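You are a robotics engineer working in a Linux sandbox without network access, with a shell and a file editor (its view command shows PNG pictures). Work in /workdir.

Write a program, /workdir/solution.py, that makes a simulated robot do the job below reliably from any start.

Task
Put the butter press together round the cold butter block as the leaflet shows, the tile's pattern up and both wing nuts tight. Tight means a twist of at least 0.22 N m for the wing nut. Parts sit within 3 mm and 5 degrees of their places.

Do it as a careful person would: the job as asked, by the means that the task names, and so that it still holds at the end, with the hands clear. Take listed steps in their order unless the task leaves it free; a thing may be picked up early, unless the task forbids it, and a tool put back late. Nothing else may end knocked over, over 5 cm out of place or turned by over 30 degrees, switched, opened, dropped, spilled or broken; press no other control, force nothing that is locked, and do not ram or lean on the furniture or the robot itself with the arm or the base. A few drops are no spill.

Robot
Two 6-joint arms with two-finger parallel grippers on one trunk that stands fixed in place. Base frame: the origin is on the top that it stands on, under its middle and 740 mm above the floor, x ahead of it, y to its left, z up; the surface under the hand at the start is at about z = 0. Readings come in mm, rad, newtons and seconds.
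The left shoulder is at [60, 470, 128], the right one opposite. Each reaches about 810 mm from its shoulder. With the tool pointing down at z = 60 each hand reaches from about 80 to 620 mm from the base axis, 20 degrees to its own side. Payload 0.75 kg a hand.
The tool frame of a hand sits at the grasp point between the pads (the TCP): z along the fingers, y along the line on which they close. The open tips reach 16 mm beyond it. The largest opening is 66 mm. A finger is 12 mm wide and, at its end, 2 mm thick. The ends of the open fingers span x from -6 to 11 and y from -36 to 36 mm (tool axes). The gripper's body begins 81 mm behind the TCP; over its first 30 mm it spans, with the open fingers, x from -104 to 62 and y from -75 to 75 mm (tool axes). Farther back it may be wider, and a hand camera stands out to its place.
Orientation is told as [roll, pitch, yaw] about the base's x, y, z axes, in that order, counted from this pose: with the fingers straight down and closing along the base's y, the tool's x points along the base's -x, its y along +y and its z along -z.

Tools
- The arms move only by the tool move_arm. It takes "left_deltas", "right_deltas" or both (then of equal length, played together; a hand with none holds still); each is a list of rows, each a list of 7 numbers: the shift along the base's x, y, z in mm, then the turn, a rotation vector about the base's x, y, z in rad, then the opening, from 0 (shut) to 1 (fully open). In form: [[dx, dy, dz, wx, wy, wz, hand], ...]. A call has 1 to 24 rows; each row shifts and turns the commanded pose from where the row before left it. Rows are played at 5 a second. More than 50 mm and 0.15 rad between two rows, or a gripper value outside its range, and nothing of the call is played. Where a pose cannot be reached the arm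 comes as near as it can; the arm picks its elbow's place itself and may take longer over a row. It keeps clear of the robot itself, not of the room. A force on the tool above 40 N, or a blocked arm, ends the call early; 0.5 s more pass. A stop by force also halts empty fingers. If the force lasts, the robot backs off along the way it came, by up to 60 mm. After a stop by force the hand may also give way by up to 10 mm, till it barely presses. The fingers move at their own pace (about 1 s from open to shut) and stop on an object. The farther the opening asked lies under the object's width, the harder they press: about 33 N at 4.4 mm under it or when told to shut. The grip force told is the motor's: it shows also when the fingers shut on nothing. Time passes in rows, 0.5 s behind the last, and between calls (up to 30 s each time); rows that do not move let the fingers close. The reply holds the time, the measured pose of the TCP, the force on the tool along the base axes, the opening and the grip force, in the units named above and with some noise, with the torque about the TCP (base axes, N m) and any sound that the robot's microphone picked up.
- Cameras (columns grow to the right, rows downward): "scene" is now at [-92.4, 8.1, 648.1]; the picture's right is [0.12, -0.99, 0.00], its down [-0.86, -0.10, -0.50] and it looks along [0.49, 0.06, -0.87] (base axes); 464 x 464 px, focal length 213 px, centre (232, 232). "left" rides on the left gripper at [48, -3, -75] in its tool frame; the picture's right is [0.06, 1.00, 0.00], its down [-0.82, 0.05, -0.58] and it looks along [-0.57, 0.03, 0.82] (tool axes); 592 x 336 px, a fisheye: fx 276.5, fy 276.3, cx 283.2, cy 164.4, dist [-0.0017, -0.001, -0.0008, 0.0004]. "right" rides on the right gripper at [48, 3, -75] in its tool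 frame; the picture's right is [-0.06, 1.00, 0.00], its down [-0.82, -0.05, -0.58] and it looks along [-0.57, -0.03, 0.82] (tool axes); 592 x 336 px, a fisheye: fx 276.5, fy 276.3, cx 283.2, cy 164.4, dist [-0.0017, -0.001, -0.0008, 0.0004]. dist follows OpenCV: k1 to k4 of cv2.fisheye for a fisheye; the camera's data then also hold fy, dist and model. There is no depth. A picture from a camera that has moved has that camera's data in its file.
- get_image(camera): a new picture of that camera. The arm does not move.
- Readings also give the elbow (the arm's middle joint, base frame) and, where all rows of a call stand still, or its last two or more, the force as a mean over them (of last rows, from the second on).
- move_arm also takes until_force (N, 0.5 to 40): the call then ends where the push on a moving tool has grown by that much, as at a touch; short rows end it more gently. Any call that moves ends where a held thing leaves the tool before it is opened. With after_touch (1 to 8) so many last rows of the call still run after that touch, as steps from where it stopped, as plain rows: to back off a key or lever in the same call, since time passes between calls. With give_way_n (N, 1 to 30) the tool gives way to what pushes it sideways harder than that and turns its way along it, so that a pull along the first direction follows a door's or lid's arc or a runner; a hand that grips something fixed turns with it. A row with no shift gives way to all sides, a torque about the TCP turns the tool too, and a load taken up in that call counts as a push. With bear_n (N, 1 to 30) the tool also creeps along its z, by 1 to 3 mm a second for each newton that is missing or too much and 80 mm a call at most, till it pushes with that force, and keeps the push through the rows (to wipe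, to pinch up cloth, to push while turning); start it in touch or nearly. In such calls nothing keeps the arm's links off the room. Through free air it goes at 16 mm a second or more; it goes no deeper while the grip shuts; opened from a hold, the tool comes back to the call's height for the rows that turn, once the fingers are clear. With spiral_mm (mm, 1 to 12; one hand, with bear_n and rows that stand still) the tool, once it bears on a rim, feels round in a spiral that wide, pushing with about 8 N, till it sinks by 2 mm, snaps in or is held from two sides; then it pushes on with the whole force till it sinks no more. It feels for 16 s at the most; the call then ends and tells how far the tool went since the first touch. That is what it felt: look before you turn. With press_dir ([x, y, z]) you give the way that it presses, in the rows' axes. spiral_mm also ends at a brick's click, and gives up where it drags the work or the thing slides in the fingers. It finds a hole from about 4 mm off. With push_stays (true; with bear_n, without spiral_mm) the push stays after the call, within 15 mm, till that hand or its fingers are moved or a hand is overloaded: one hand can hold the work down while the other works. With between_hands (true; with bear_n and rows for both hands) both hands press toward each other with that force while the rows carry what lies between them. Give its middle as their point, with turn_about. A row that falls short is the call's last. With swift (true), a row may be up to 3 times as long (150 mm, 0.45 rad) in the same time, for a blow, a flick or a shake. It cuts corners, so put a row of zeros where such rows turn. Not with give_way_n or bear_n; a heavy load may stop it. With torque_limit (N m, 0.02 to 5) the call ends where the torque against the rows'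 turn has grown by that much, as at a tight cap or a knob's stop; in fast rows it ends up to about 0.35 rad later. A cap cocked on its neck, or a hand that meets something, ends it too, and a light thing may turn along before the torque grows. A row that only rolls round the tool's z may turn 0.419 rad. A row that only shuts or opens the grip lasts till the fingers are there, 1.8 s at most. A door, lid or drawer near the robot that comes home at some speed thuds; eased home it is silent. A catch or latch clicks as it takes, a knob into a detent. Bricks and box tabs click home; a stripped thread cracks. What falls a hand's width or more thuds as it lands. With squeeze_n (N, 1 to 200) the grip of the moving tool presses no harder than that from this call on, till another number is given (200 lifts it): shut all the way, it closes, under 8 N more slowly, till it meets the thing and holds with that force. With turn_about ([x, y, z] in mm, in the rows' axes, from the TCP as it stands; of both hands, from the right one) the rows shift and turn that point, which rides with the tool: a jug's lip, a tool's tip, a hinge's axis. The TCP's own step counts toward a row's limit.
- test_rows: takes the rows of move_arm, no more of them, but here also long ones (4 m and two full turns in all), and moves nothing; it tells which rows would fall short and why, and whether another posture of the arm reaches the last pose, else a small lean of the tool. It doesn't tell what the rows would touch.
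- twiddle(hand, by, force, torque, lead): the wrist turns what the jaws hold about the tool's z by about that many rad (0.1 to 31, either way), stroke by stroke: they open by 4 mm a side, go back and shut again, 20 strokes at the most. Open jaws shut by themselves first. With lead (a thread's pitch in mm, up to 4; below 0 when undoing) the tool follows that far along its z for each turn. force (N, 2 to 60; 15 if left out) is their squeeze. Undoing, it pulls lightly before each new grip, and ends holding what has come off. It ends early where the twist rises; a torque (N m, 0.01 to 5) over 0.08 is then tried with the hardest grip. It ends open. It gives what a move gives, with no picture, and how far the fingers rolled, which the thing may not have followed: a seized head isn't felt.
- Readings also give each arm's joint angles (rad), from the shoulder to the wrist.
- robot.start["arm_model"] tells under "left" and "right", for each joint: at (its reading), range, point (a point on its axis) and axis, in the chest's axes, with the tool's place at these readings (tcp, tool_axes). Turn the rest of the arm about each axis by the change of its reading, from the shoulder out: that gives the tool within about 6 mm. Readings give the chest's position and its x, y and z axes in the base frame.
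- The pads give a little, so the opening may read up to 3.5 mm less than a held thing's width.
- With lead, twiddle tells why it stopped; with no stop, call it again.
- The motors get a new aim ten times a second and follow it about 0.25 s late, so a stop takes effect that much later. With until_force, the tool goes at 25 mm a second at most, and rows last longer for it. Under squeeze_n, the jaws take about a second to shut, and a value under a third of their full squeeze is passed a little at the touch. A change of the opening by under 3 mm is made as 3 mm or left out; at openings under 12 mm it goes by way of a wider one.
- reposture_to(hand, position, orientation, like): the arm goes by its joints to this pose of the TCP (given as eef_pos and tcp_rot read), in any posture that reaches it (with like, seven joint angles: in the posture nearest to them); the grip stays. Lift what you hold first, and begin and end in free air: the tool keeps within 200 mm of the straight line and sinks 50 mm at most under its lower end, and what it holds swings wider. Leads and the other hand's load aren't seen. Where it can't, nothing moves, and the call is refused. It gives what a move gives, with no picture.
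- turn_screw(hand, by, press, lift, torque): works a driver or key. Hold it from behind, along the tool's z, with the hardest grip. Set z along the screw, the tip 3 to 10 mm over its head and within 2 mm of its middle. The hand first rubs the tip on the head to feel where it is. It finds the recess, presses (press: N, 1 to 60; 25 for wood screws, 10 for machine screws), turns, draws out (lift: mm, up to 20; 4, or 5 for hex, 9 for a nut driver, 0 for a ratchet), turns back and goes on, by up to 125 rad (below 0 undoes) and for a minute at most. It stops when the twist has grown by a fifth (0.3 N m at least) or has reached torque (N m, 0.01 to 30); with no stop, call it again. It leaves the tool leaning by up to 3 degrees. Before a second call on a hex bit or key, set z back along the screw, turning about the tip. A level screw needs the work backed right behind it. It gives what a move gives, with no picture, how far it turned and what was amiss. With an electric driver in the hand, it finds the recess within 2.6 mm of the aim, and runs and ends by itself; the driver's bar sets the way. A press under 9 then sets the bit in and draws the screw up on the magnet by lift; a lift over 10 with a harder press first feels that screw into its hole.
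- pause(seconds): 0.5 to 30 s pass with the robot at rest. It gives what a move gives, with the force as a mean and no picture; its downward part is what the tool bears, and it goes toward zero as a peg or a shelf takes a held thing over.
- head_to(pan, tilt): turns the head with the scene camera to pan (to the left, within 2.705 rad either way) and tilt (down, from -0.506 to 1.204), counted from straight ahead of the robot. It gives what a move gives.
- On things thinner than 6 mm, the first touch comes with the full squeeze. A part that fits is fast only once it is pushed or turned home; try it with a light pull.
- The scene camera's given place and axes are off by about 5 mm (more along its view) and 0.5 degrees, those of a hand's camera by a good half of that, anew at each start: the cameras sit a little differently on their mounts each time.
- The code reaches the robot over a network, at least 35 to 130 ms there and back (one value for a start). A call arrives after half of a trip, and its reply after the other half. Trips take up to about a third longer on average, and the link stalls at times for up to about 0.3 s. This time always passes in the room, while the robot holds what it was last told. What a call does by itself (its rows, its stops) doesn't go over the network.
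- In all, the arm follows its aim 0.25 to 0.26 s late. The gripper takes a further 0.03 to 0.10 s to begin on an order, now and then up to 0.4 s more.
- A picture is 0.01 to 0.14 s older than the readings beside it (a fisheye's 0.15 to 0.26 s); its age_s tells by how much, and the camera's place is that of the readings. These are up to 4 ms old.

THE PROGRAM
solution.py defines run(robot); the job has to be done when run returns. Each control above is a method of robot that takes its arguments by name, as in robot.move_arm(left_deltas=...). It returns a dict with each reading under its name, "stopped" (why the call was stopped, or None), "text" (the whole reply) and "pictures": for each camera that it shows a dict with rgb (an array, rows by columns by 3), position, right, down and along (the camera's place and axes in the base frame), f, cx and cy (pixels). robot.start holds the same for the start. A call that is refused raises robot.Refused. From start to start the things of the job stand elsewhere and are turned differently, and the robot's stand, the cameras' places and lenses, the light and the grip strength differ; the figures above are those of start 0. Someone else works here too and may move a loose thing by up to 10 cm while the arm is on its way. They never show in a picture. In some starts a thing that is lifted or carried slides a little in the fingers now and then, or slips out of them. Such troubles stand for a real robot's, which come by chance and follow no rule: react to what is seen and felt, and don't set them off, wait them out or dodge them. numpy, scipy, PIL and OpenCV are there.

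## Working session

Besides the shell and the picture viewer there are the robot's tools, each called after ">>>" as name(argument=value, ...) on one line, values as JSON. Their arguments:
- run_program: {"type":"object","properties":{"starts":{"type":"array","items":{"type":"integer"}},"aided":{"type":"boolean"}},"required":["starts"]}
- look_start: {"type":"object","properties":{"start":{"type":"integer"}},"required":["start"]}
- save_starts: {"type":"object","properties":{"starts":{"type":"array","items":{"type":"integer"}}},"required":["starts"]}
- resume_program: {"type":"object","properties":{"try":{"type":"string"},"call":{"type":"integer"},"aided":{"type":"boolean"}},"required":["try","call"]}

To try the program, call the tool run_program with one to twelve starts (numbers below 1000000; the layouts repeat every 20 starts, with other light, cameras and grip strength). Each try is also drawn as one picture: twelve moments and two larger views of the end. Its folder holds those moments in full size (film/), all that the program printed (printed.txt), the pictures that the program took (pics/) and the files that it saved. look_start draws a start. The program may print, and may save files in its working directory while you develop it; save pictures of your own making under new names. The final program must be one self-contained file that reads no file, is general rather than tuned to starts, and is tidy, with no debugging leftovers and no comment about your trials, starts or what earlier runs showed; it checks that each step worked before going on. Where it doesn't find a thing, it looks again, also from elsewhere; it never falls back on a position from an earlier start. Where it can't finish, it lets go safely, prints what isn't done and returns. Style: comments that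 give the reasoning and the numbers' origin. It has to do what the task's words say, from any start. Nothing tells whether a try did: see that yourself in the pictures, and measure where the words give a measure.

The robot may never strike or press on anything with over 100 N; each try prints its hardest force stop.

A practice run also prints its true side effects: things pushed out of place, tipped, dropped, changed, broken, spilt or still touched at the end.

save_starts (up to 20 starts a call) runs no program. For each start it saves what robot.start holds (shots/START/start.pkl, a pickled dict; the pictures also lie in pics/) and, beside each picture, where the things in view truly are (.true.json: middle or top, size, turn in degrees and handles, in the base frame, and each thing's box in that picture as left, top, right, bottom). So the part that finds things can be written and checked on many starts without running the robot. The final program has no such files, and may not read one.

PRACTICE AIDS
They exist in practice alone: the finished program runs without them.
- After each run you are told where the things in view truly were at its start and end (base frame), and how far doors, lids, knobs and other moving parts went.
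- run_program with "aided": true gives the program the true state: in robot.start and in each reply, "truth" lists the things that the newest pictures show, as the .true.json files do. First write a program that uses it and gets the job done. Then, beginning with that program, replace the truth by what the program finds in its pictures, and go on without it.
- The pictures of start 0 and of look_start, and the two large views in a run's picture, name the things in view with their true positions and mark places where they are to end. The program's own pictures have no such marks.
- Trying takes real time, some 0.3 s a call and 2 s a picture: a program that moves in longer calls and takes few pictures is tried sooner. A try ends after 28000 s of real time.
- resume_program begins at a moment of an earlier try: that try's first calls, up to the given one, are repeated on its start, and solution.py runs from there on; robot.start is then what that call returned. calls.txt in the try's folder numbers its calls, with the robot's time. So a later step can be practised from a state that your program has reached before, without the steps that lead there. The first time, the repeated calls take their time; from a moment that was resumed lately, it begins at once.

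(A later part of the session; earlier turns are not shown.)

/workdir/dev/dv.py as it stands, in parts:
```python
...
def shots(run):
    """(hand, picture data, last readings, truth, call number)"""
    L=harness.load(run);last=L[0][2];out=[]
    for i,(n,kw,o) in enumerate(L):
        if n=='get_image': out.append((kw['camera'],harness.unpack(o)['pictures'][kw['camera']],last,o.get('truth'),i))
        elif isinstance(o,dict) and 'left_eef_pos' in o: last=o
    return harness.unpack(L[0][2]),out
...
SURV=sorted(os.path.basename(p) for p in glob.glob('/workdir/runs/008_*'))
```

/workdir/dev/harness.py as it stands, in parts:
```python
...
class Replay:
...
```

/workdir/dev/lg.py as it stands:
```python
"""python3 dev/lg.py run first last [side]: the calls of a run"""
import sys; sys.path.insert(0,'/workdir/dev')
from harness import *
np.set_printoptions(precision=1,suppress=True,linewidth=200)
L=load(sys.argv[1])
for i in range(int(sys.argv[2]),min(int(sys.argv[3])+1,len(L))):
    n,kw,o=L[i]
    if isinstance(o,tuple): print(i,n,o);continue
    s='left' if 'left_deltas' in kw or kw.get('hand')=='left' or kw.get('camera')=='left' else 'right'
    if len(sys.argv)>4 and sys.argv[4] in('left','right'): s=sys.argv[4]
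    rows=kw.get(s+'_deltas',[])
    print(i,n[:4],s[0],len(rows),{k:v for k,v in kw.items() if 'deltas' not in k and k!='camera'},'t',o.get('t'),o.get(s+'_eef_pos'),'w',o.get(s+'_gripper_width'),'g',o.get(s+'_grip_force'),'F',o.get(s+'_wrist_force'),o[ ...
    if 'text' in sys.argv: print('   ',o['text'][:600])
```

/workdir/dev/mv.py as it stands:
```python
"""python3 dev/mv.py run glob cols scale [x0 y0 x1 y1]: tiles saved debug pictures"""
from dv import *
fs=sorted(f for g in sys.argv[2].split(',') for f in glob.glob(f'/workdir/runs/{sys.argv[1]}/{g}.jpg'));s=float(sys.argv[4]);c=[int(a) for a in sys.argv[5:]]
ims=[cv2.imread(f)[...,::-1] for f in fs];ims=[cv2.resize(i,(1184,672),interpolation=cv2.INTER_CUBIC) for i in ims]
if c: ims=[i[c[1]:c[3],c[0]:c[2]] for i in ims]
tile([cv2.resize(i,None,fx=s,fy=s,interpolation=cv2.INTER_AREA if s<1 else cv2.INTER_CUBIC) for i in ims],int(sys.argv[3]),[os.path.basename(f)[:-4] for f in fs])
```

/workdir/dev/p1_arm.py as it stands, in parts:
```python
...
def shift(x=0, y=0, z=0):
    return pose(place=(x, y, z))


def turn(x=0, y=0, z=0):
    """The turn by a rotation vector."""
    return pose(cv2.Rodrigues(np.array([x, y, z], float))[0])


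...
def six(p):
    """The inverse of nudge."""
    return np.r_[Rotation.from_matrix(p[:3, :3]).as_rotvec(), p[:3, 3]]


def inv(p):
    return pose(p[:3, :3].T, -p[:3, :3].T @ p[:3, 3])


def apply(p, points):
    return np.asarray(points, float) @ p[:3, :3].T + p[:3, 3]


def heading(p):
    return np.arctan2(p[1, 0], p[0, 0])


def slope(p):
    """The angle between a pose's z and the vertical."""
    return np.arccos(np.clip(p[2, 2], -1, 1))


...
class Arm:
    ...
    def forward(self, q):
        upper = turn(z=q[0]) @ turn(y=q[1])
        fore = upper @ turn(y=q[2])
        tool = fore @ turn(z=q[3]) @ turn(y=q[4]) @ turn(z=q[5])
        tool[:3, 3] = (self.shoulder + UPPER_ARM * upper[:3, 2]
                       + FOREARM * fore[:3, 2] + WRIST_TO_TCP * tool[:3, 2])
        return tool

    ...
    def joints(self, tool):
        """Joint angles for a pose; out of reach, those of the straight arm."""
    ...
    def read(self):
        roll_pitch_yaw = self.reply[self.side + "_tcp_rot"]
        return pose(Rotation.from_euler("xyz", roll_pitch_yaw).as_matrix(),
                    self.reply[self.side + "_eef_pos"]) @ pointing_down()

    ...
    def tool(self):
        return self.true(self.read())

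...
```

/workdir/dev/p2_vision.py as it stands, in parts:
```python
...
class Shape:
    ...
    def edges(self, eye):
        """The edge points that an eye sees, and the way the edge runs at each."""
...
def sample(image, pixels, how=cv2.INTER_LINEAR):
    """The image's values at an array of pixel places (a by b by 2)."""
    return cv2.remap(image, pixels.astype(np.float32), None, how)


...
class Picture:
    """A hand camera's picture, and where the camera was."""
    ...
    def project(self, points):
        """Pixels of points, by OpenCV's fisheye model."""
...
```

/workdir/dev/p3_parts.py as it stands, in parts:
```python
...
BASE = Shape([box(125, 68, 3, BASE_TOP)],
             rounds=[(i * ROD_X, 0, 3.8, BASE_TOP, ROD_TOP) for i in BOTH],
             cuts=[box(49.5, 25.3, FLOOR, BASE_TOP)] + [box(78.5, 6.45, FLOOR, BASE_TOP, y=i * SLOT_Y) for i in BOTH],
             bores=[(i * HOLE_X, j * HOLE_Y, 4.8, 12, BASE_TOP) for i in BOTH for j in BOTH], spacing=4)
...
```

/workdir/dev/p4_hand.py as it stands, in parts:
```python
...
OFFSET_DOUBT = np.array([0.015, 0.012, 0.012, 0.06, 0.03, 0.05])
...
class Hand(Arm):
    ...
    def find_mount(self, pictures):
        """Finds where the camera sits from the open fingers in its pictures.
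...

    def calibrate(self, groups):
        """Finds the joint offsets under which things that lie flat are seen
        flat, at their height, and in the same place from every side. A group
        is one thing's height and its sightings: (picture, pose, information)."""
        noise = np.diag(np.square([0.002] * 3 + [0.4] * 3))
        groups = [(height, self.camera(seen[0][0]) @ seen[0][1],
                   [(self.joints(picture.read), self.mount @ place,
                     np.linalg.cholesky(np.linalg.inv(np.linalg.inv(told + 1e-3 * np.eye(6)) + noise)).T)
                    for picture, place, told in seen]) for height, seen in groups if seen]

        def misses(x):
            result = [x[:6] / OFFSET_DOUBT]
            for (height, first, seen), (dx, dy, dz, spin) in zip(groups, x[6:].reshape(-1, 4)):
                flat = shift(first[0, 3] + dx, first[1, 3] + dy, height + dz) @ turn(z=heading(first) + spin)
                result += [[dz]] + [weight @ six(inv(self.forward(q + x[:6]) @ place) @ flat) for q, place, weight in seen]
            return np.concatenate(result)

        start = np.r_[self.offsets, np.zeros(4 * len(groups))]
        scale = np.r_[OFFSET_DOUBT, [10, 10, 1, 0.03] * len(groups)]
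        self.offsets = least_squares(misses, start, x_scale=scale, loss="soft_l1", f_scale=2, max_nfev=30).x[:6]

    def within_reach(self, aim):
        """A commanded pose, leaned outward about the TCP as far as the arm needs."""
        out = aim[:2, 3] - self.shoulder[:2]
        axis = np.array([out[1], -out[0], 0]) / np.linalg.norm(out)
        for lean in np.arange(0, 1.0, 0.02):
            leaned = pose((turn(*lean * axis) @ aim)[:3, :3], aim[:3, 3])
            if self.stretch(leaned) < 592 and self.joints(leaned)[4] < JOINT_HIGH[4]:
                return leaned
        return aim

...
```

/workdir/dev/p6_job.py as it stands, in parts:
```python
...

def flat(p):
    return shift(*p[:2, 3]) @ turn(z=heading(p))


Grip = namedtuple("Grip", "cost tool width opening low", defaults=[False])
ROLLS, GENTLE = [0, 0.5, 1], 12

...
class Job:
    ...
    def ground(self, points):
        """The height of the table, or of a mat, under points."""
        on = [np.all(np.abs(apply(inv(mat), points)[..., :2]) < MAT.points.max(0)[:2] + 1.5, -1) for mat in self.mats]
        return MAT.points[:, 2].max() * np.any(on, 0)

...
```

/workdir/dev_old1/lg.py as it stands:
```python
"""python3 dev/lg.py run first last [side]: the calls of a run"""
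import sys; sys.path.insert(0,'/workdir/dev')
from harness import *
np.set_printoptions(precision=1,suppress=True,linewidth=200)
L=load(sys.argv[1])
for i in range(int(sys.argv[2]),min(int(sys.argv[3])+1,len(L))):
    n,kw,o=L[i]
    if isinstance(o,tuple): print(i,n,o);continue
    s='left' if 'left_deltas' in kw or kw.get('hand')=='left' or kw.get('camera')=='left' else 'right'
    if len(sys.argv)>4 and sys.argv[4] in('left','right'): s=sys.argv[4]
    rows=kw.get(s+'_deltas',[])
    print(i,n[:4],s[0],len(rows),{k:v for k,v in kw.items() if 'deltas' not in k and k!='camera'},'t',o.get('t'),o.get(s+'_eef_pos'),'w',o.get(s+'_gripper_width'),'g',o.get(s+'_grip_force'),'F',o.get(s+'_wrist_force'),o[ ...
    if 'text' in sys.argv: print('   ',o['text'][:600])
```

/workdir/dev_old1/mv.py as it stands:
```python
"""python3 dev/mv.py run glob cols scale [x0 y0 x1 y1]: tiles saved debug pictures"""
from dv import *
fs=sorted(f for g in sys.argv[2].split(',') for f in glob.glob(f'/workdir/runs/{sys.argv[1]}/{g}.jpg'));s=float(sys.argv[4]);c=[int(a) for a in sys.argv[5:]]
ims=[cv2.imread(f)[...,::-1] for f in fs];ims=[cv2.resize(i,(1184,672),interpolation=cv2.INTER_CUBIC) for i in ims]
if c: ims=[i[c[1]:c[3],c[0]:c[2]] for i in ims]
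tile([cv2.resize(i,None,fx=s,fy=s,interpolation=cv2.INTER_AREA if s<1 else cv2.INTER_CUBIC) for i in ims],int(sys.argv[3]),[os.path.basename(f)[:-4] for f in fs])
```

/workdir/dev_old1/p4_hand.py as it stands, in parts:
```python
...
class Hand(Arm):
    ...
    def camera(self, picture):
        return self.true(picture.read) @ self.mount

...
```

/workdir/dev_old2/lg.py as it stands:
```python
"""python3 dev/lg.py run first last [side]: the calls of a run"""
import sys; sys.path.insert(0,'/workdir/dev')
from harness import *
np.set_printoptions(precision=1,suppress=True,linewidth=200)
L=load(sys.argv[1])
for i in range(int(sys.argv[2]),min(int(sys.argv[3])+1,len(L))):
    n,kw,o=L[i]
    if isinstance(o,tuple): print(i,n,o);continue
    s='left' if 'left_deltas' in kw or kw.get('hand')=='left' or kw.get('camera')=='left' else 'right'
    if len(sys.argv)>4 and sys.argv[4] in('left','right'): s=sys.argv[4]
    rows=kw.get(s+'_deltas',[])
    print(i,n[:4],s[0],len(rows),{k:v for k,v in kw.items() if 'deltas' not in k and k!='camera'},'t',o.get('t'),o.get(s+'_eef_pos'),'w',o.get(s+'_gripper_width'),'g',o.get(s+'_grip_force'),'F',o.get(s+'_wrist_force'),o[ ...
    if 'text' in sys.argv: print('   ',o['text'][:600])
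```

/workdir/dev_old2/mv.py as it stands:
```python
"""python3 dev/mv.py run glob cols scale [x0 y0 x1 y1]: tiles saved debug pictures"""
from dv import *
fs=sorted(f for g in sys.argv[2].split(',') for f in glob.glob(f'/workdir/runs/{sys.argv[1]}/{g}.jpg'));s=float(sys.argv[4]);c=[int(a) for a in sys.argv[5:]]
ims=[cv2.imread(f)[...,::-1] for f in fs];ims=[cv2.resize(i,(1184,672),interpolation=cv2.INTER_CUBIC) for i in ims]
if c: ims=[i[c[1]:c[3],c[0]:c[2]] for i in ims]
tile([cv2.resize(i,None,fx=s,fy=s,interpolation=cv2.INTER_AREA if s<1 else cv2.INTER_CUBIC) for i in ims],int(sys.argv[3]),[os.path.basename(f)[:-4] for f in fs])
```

```bash
cd /workdir; cat runs/036_start17/out.txt | cut -c1-200 | head -24; python3 dev/lg.py 036_start17 6 31 | cut -c1-220; python3 dev/mv.py 036_start17 'm_*' 5 0.6 370 250 820 672
```

```text
== nut 0 call 1
 seen 0.31 [ 405.5  -385.29   15.46] slope 1.32
 final inf
 turning 9.5 12.000000000000018 lean 0.0 roll 0.0 tips [ 407.5  -391.27    8.5 ]
 near 0.29 [ 3.06 -0.64 -1.86]
 at [ 4.6  1.3 -0.   0.3  2.1 -2.4] [-1.4 -1.5 10.5]
 shut 15.6 31.0 [ 3.5 -0.7 -5.9 -0.2  3.6 -2.2]
 in hand 0.46 [-39.9 -92.2 162.1  -0.7   1.3   0.6]
 lay 1.3 [ 391. -352.    8.] slope 1.36 q [ 0.3   0.17  2.23  0.18  0.24 -0.26]
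 down [-2.3 -2.8 -8.3 -0.4  2.4  0.3] [-0.3  0.6  2.4]
 seen 0.18 [ 398.99 -358.73   30.32] slope 2.18
 final inf
 turning 10.9 44.0 lean 0.8 roll -0.05 tips [ 399.2  -358.69   23.34]
 near 0.16 [ 7.41 -4.63 -0.65]
 at [ -4.2 -16.6  -7.7  -0.3  -4.5   2.9] [-6.2 -1.5  1.5]
 shut 0.0 24.7 [ -3.5 -17.9  -2.2   0.2  -2.8   2.9]
Traceback (most recent call last):
  File "/workdir/dev/harness.py", line 42, in go
    try: fn(r)
         ~~^^^
  File "solution.py", line 11, in main
    job.fit_part('nut',int(R.base[0,0]<0));harness.save('second',robot,job);log(tr(robot))
    ~~~~~~~~~~~~^^^^^^^^^^^^^^^^^^^^^^^^^^
  File "/workdir/dev/p6_job.py", line 372, in fit_part
6 move r 20 {} t 1848.1 [409.1, -401.0, 54.5] w 35.9 g 0.1 F [0.3, -0.3, 2.3]  
7 move r 7 {} t 1850.0 [408.9, -402.5, 41.5] w 35.9 g 0.0 F [0.6, -0.2, 2.8]  
8 move r 7 {} t 1852.0 [409.0, -400.0, 44.1] w 35.9 g 0.1 F [1.3, -1.0, 2.9]  
9 get_ r 0 {} t None None w None g None F None  
10 move r 5 {} t 1854.2 [411.3, -398.6, 24.3] w 26.1 g 0.0 F [-1.4, -1.5, 10.5]  
11 move r 8 {'squeeze_n': 200} t 1856.7 [411.3, -397.0, 24.1] w 15.6 g 31.0 F [-1.7, 1.1, 10.0]  
12 move r 8 {} t 1859.4 [409.6, -399.2, 55.8] w 0.0 g 24.6 F [-1.6, -1.4, -0.4] stopped in row 8 (right hand): the held thing left the tool; the commanded pose is now the measured one 
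13 get_ r 0 {} t None None w None g None F None  
14 move r 18 {} t 1864.0 [388.9, -363.2, 56.5] w 0.0 g 24.4 F [1.2, 0.6, 2.6]  
15 move r 7 {} t 1865.9 [389.7, -363.9, 40.3] w 0.0 g 24.6 F [-1.2, -0.1, 1.8]  
16 move r 7 {} t 1867.9 [387.0, -360.9, 40.1] w 0.0 g 24.0 F [1.1, -0.3, 2.7]  
17 move r 5 {} t 1869.4 [386.8, -359.0, 28.1] w 0.0 g 24.1 F [-0.3, 0.6, 2.4]  
18 move r 5 {} t 1871.2 [386.4, -359.8, 27.4] w 8.2 g 0.0 F [0.2, -1.1, 1.1]  
19 move r 2 {} t 1872.4 [386.2, -358.7, 27.6] w 16.0 g 0.1 F [0.7, 0.6, 2.0]  
20 move r 8 {} t 1874.5 [384.8, -358.4, 68.8] w 16.0 g 0.1 F [0.1, -0.1, -4.0]  
21 move r 15 {} t 1878.1 [371.7, -367.6, 91.3] w 65.9 g 0.1 F [1.0, 0.5, 1.9]  
22 get_ r 0 {} t None None w None g None F None  
23 move r 19 {} t 1882.5 [373.6, -349.8, 92.2] w 65.9 g 0.0 F [0.1, 0.2, 1.8]  
24 get_ r 0 {} t None None w None g None F None  
25 move r 24 {} t 1889.5 [409.3, -363.0, 101.9] w 65.9 g 0.0 F [0.3, -0.1, 1.7]  
26 move r 3 {} t 1890.6 [408.5, -363.0, 72.1] w 65.9 g 0.1 F [1.1, 1.0, 1.9]  
27 move r 7 {} t 1892.6 [409.8, -364.7, 58.5] w 65.9 g 0.0 F [-0.4, -1.4, 0.6]  
28 move r 7 {} t 1894.6 [409.5, -366.7, 59.0] w 65.9 g 0.0 F [1.3, 0.3, 1.5]  
29 get_ r 0 {} t None None w None g None F None  
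30 move r 5 {} t 1896.7 [412.3, -367.7, 36.8] w 58.1 g 0.0 F [-6.2, -1.5, 1.5]  
31 move r 8 {'squeeze_n': 200} t 1899.7 [413.3, -369.1, 36.4] w 0.0 g 24.7 F [-5.5, -1.7, 2.0]  
```

```bash
cd /workdir; cat >> dev/p2_vision.py <<'E'


def edge_maps(pictures, grid):
    """How clear an edge of each of eight directions is at each point of a
    grid in the room. In the mean over the pictures, only edges that really
    lie at the grid's height stay sharp."""
    total, count = np.zeros((8, *grid.shape[:2]), np.float32), np.zeros(grid.shape[:2], np.float32)
    for picture in pictures:
        pixels = picture.project(grid).astype(np.float32)
        steep = picture.camera[2, 3] - grid[..., 2] > 0.65 * np.linalg.norm(grid[..., :2] - picture.camera[:2, 3], axis=2)
        free = steep & (sample(picture.free, pixels, cv2.INTER_NEAREST) > 0)
        # The picture's slopes, turned from its own axes to the grid's.
        slopes = [sample(image, pixels)[free] for image in picture.slopes]
        ways = [np.gradient(pixels, axis=axis)[free] for axis in (0, 1)]
        scale = np.sqrt(np.sum(np.square(ways), (0, 2)) / 2)[:, None] + 1e-6
        gx, gy = ((slopes[0] * way[:, :1] + slopes[1] * way[:, 1:]) / scale for way in ways)
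        xx, xy, yy = (gx * gx).sum(1), (gx * gy).sum(1), (gy * gy).sum(1)
        for i, angle in enumerate(np.arange(8) * np.pi / 8):
            along = np.maximum((xx - yy) * np.cos(2 * angle) + 2 * xy * np.sin(2 * angle), 0) / (xx + yy + 60)
            total[i][free] += along * along
        count += free
    return (total + 0.02) / (count + 0.3)


def scan(pictures, shape, attitude, ground, count, turns=2):
    """The likeliest poses of a shape on a grid of ground points, by the
    outline that it has from above. Returns (merit, pose) pairs."""
    cell = ground[1, 0, 0] - ground[0, 0, 0]
    attitude = shift(*-apply(attitude, shape.middle) * (1, 1, 0) - (0, 0, apply(attitude, shape.points)[:, 2].min())) @ attitude
    points, ways = shape.edges(apply(inv(attitude), (0, 0, 5000)))
    points, ways = apply(attitude, points), ways @ attitude[:3, :3].T
    level = np.percentile(points[:, 2], 75)
    keep = np.flatnonzero((np.abs(points[:, 2] - level) < 6) & (np.abs(ways[:, 2]) < 0.5))
    keep = keep[::len(keep) // 70 + 1]
    reach = int(np.linalg.norm(points[keep, :2], axis=1).max() / cell) + 2
    maps = [np.pad(cv2.GaussianBlur(cv2.dilate(image, np.ones((2, 2))), (0, 0), 0.6), reach)
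            for image in edge_maps(pictures, ground + (0, 0, level))]
    rows, columns = ground.shape[:2]
    yaws = np.linspace(0, 2 * np.pi / turns, int(4 * reach / turns) + 1, False)
    best, best_yaw = np.zeros((2, rows, columns), np.float32)
    for yaw in yaws:
        cells = np.rint(apply(turn(z=yaw), points[keep])[:, :2] / cell).astype(int) + reach
        bins = np.rint((np.arctan2(ways[keep, 1], ways[keep, 0]) + yaw) * 8 / np.pi + 4).astype(int) % 8
        merit = sum(maps[i][row:row + rows, column:column + columns] for i, (row, column) in zip(bins, cells)) / len(keep)
        best_yaw[merit > best], best = yaw, np.maximum(merit, best)
    found = []
    for _ in range(count):
        row, column = np.unravel_index(best.argmax(), best.shape)
        found.append((best[row, column], shift(*ground[row, column]) @ turn(z=best_yaw[row, column]) @ attitude))
        cv2.circle(best, (int(column), int(row)), int(20 / cell), 0, -1)
    return found
E
python3 - <<'E'
s=open('/workdir/dev/p4_hand.py').read()
a=s.index("    def calibrate(");b=s.index("    def within_reach(")
s=s[:a]+'''    def calibrate(self, things):
        """Finds the joint offsets under which things that lie flat on the
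        table are seen flat, at its height, and in the same place from every
        side. Each thing comes as its shape and its (picture, fit) pairs.
        Returns their poses."""
        # Beyond a fit's own doubt, the arm's play moves the camera by this much.
        play = np.diag(np.square([0.002] * 3 + [0.4] * 3))
        seen = [[(self.joints(picture.read), self.mount @ inv(picture.camera) @ found.place @ shift(*shape.middle),
                  np.linalg.cholesky(np.linalg.inv(np.linalg.inv(found.told + 1e-3 * np.eye(6)) + play)).T)
                 for picture, found in pairs] for shape, pairs in things]

        def places(x):
            return [shift(dx, dy, dz) @ flat(pairs[0][1].place) @ turn(z=spin)
                    for (_, pairs), (dx, dy, dz, spin) in zip(things, x[6:].reshape(-1, 4))]

        def misses(x):
            result = [x[:6] / OFFSET_DOUBT, x[8::4]]
            for (shape, _), place, views in zip(things, places(x), seen):
                middle = place @ shift(*shape.middle)
                result += [weight @ six(inv(self.forward(q + x[:6]) @ local) @ middle) for q, local, weight in views]
            return np.concatenate(result)

        start = np.r_[self.offsets, np.zeros(4 * len(things))]
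        scale = np.r_[OFFSET_DOUBT, [10, 10, 1, 0.03] * len(things)]
        x = least_squares(misses, start, x_scale=scale, loss="soft_l1", f_scale=2, max_nfev=30).x
        self.offsets = x[:6]
        return places(x)

'''+s[b:]
open('/workdir/dev/p4_hand.py','w').write(s)
s=open('/workdir/dev/p1_arm.py').read()
s=s.replace("def slope(p):",'''def flat(p):
    """A pose, set level on the table."""
    return shift(*p[:2, 3]) @ turn(z=heading(p))


def slope(p):''')
open('/workdir/dev/p1_arm.py','w').write(s)
E
cat > dev/sv.py <<'E'
"""survey data of the 008 runs, offline"""
from dv import *
from p4_hand import *
def mm(p): return (six(p) * [1e3, 1e3, 1e3, 1, 1, 1]).round(1)
def survey(run):
    rp=harness.Replay(run);H={s:Hand(rp,s) for s in('left','right')};P={'left':[],'right':[]};T={}
    for h,d,last,truth,i in shots(run)[1]:
        rp.reply=last;hand=H[h];p=Picture(d,hand.tool@hand.mount);p.hand,p.read,p.width=hand,hand.read(),hand.width;P[h].append(p)
        for t in truth or []: T[(t['name'],*np.round(np.array(t['centre'])/3))]=t
    for t in rp.start.get('truth') or []: T[(t['name'],*np.round(np.array(t['centre'])/3))]=t
    for h in H: H[h].find_mount(P[h])
    return H,P,list(T.values())
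def grid(cell,x=(60,620),y=(-600,600)): return np.stack(np.meshgrid(np.arange(*x,cell),np.arange(*y,cell),[0.],indexing='ij'),-1)[:,:,0].astype(np.float32)
E
cat > dev/t33.py <<'E'
from sv import *
G=grid(4.)
for run in SURV[:int(sys.argv[1])]:
    H,P,T=survey(run);tb=[t for t in T if 'base' in t['name']][0]
    for h in H:
        t0=time.time();out=[]
        for p in P[h]:
            (m,place),=scan([p],BASE,np.eye(4),G,1)
            e=np.linalg.norm(place[:2,3]-tb['centre'][:2]);dy=(np.degrees(heading(place))-tb['yaw']+90)%180-90
            out.append(f"{m:.2f}/{e:.0f}/{dy:.0f}")
        print(run[-2:],h[0],*out,round(time.time()-t0,1))
E
cd dev; python3 t33.py 10
```

```text
21 l 0.29/8/1 0.50/8/1 0.39/375/-4 0.55/4/1 0.40/4/1 0.52/4/1 0.40/4/1 0.5
21 r 0.30/204/-1 0.26/23/1 0.37/34/1 0.26/331/-1 0.44/27/1 0.32/27/1 0.34/21/-1 0.35/34/1 0.6
25 l 0.28/38/-2 0.35/38/-2 0.36/270/87 0.36/24/1 0.32/22/1 0.42/24/1 0.24/22/-2 0.5
25 r 0.25/259/85 0.17/89/-9 0.25/33/-11 0.24/375/82 0.41/16/-6 0.29/23/-6 0.23/236/82 0.32/18/-6 0.6
26 l 0.26/338/-89 0.36/26/-3 0.39/23/-5 0.44/12/-3 0.40/12/-3 0.39/13/-5 0.41/12/-3 0.5
26 r 0.22/239/-89 0.30/20/-1 0.34/25/-1 0.30/284/-82 0.45/17/-1 0.35/17/-1 0.44/19/-1 0.34/14/-1 0.6
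27 l 0.36/15/-2 0.46/15/1 0.36/306/-88 0.46/11/1 0.40/11/1 0.52/11/1 0.43/11/1 0.5
27 r 0.23/179/80 0.35/31/3 0.35/15/3 0.31/329/75 0.48/11/3 0.30/194/-86 0.40/11/3 0.36/11/1 0.6
29 l 0.26/342/-46 0.42/16/2 0.37/332/-44 0.38/8/2 0.29/4/2 0.32/8/2 0.39/8/2 0.5
29 r 0.16/318/-53 0.45/20/-3 0.37/23/-3 0.23/299/-58 0.53/14/-3 0.46/9/-3 0.51/13/-3 0.46/11/-3 0.6
30 l 0.24/379/79 0.43/18/-2 0.37/17/0 0.46/12/0 0.47/12/0 0.44/11/0 0.50/12/0 0.5
30 r 0.20/230/58 0.35/13/-2 0.40/19/-2 0.27/306/74 0.49/11/-2 0.38/8/-2 0.46/11/-2 0.45/8/-2 0.6
33 l 0.22/283/37 0.30/296/32 0.31/304/32 0.40/49/-4 0.36/46/-4 0.29/44/-4 0.38/54/-1 0.5
33 r 0.23/151/30 0.37/28/1 0.25/21/-1 0.22/314/54 0.47/15/-1 0.38/14/1 0.42/17/-1 0.34/12/-1 0.6
35 l 0.25/337/-9 0.36/42/-2 0.36/324/-12 0.40/28/-5 0.33/23/-2 0.33/32/-5 0.32/22/-2 0.5
35 r 0.24/233/-14 0.33/35/-7 0.41/46/-7 0.27/306/-19 0.44/21/-5 0.37/21/-2 0.44/17/-5 0.38/21/-5 0.6
36 l 0.27/355/32 0.35/76/-7 0.38/345/32 0.47/17/-9 0.37/26/-9 0.45/19/-12 0.38/22/-9 0.5
36 r 0.17/235/39 0.40/21/0 0.38/24/0 0.24/346/32 0.41/23/-2 0.36/18/0 0.38/26/0 0.43/18/0 0.6
38 l 0.39/9/-2 0.49/7/-2 0.33/334/-62 0.45/5/-2 0.36/2/-2 0.44/5/-2 0.37/5/-2 0.5
38 r 0.23/249/-55 0.36/14/-2 0.24/51/-2 0.24/315/-52 0.49/9/-2 0.29/9/-2 0.33/9/-2 0.34/9/-2 0.6
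```

```bash
cd /workdir; ls; ls dev runs; wc -l dev/*.py
```

```text
dev
dev_old1
dev_old2
mont.py
pics
pm.py
runs
shots
solution.py
start0
v
dev:
__pycache__
aid.py
bun.py
dlib.py
dv.py
ex.py
fit0.py
harness.py
lg.py
mv.py
p1_arm.py
p2_vision.py
p3_parts.py
p4_hand.py
p6_job.py
pv.py
sv.py
t1.py
t10.py
t11.py
t12.py
t13.py
t14.py
t15.py
t16.py
t17.py
t18.py
t19.py
t2.py
t20.py
t21.py
t22.py
t23.py
t24.py
t25.py
t26.py
t27.py
t28.py
t29.py
t3.py
t30.py
t31.py
t32.py
t33.py
t4.py
t5.py
t6.py
t7.py
t8.py
t9.py
vis0.py

runs:
002_start0
003_start2
004_start0
005_start0
006_start4
007_start24
007_start4
008_start21
008_start25
008_start26
008_start27
008_start29
008_start30
008_start33
008_start35
008_start36
008_start38
009_start2
009_start33
010_start2
011_start2
012_start2
013_start2
014_start2
015_start11
015_start17
015_start6
016_start11
016_start17
016_start6
017_start11
017_start17
018_start17
019_start17
020_start17
021_start17
022_start17
023_start17
024_start17
025_start17
026_start17
027_start17
028_start17
029_start17
030_start17
031_start17
032_start17
033_start17
034_start17
035_start17
036_start17
    49 dev/aid.py
    25 dev/bun.py
    70 dev/dlib.py
    32 dev/dv.py
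    39 dev/ex.py
   116 dev/fit0.py
    55 dev/harness.py
    13 dev/lg.py
     6 dev/mv.py
   193 dev/p1_arm.py
   316 dev/p2_vision.py
    80 dev/p3_parts.py
   145 dev/p4_hand.py
   456 dev/p6_job.py
     6 dev/pv.py
    13 dev/sv.py
    13 dev/t1.py
    23 dev/t10.py
    21 dev/t11.py
     8 dev/t12.py
    24 dev/t13.py
    11 dev/t14.py
    10 dev/t15.py
    22 dev/t16.py
    14 dev/t17.py
    15 dev/t18.py
    25 dev/t19.py
    23 dev/t2.py
    19 dev/t20.py
    23 dev/t21.py
    12 dev/t22.py
    17 dev/t23.py
    18 dev/t24.py
     7 dev/t25.py
     8 dev/t26.py
    18 dev/t27.py
     3 dev/t28.py
    21 dev/t29.py
    32 dev/t3.py
     9 dev/t30.py
    17 dev/t31.py
     5 dev/t32.py
    11 dev/t33.py
    25 dev/t4.py
    62 dev/t5.py
    14 dev/t6.py
    12 dev/t7.py
    12 dev/t8.py
    44 dev/t9.py
    37 dev/vis0.py
  2249 total
```

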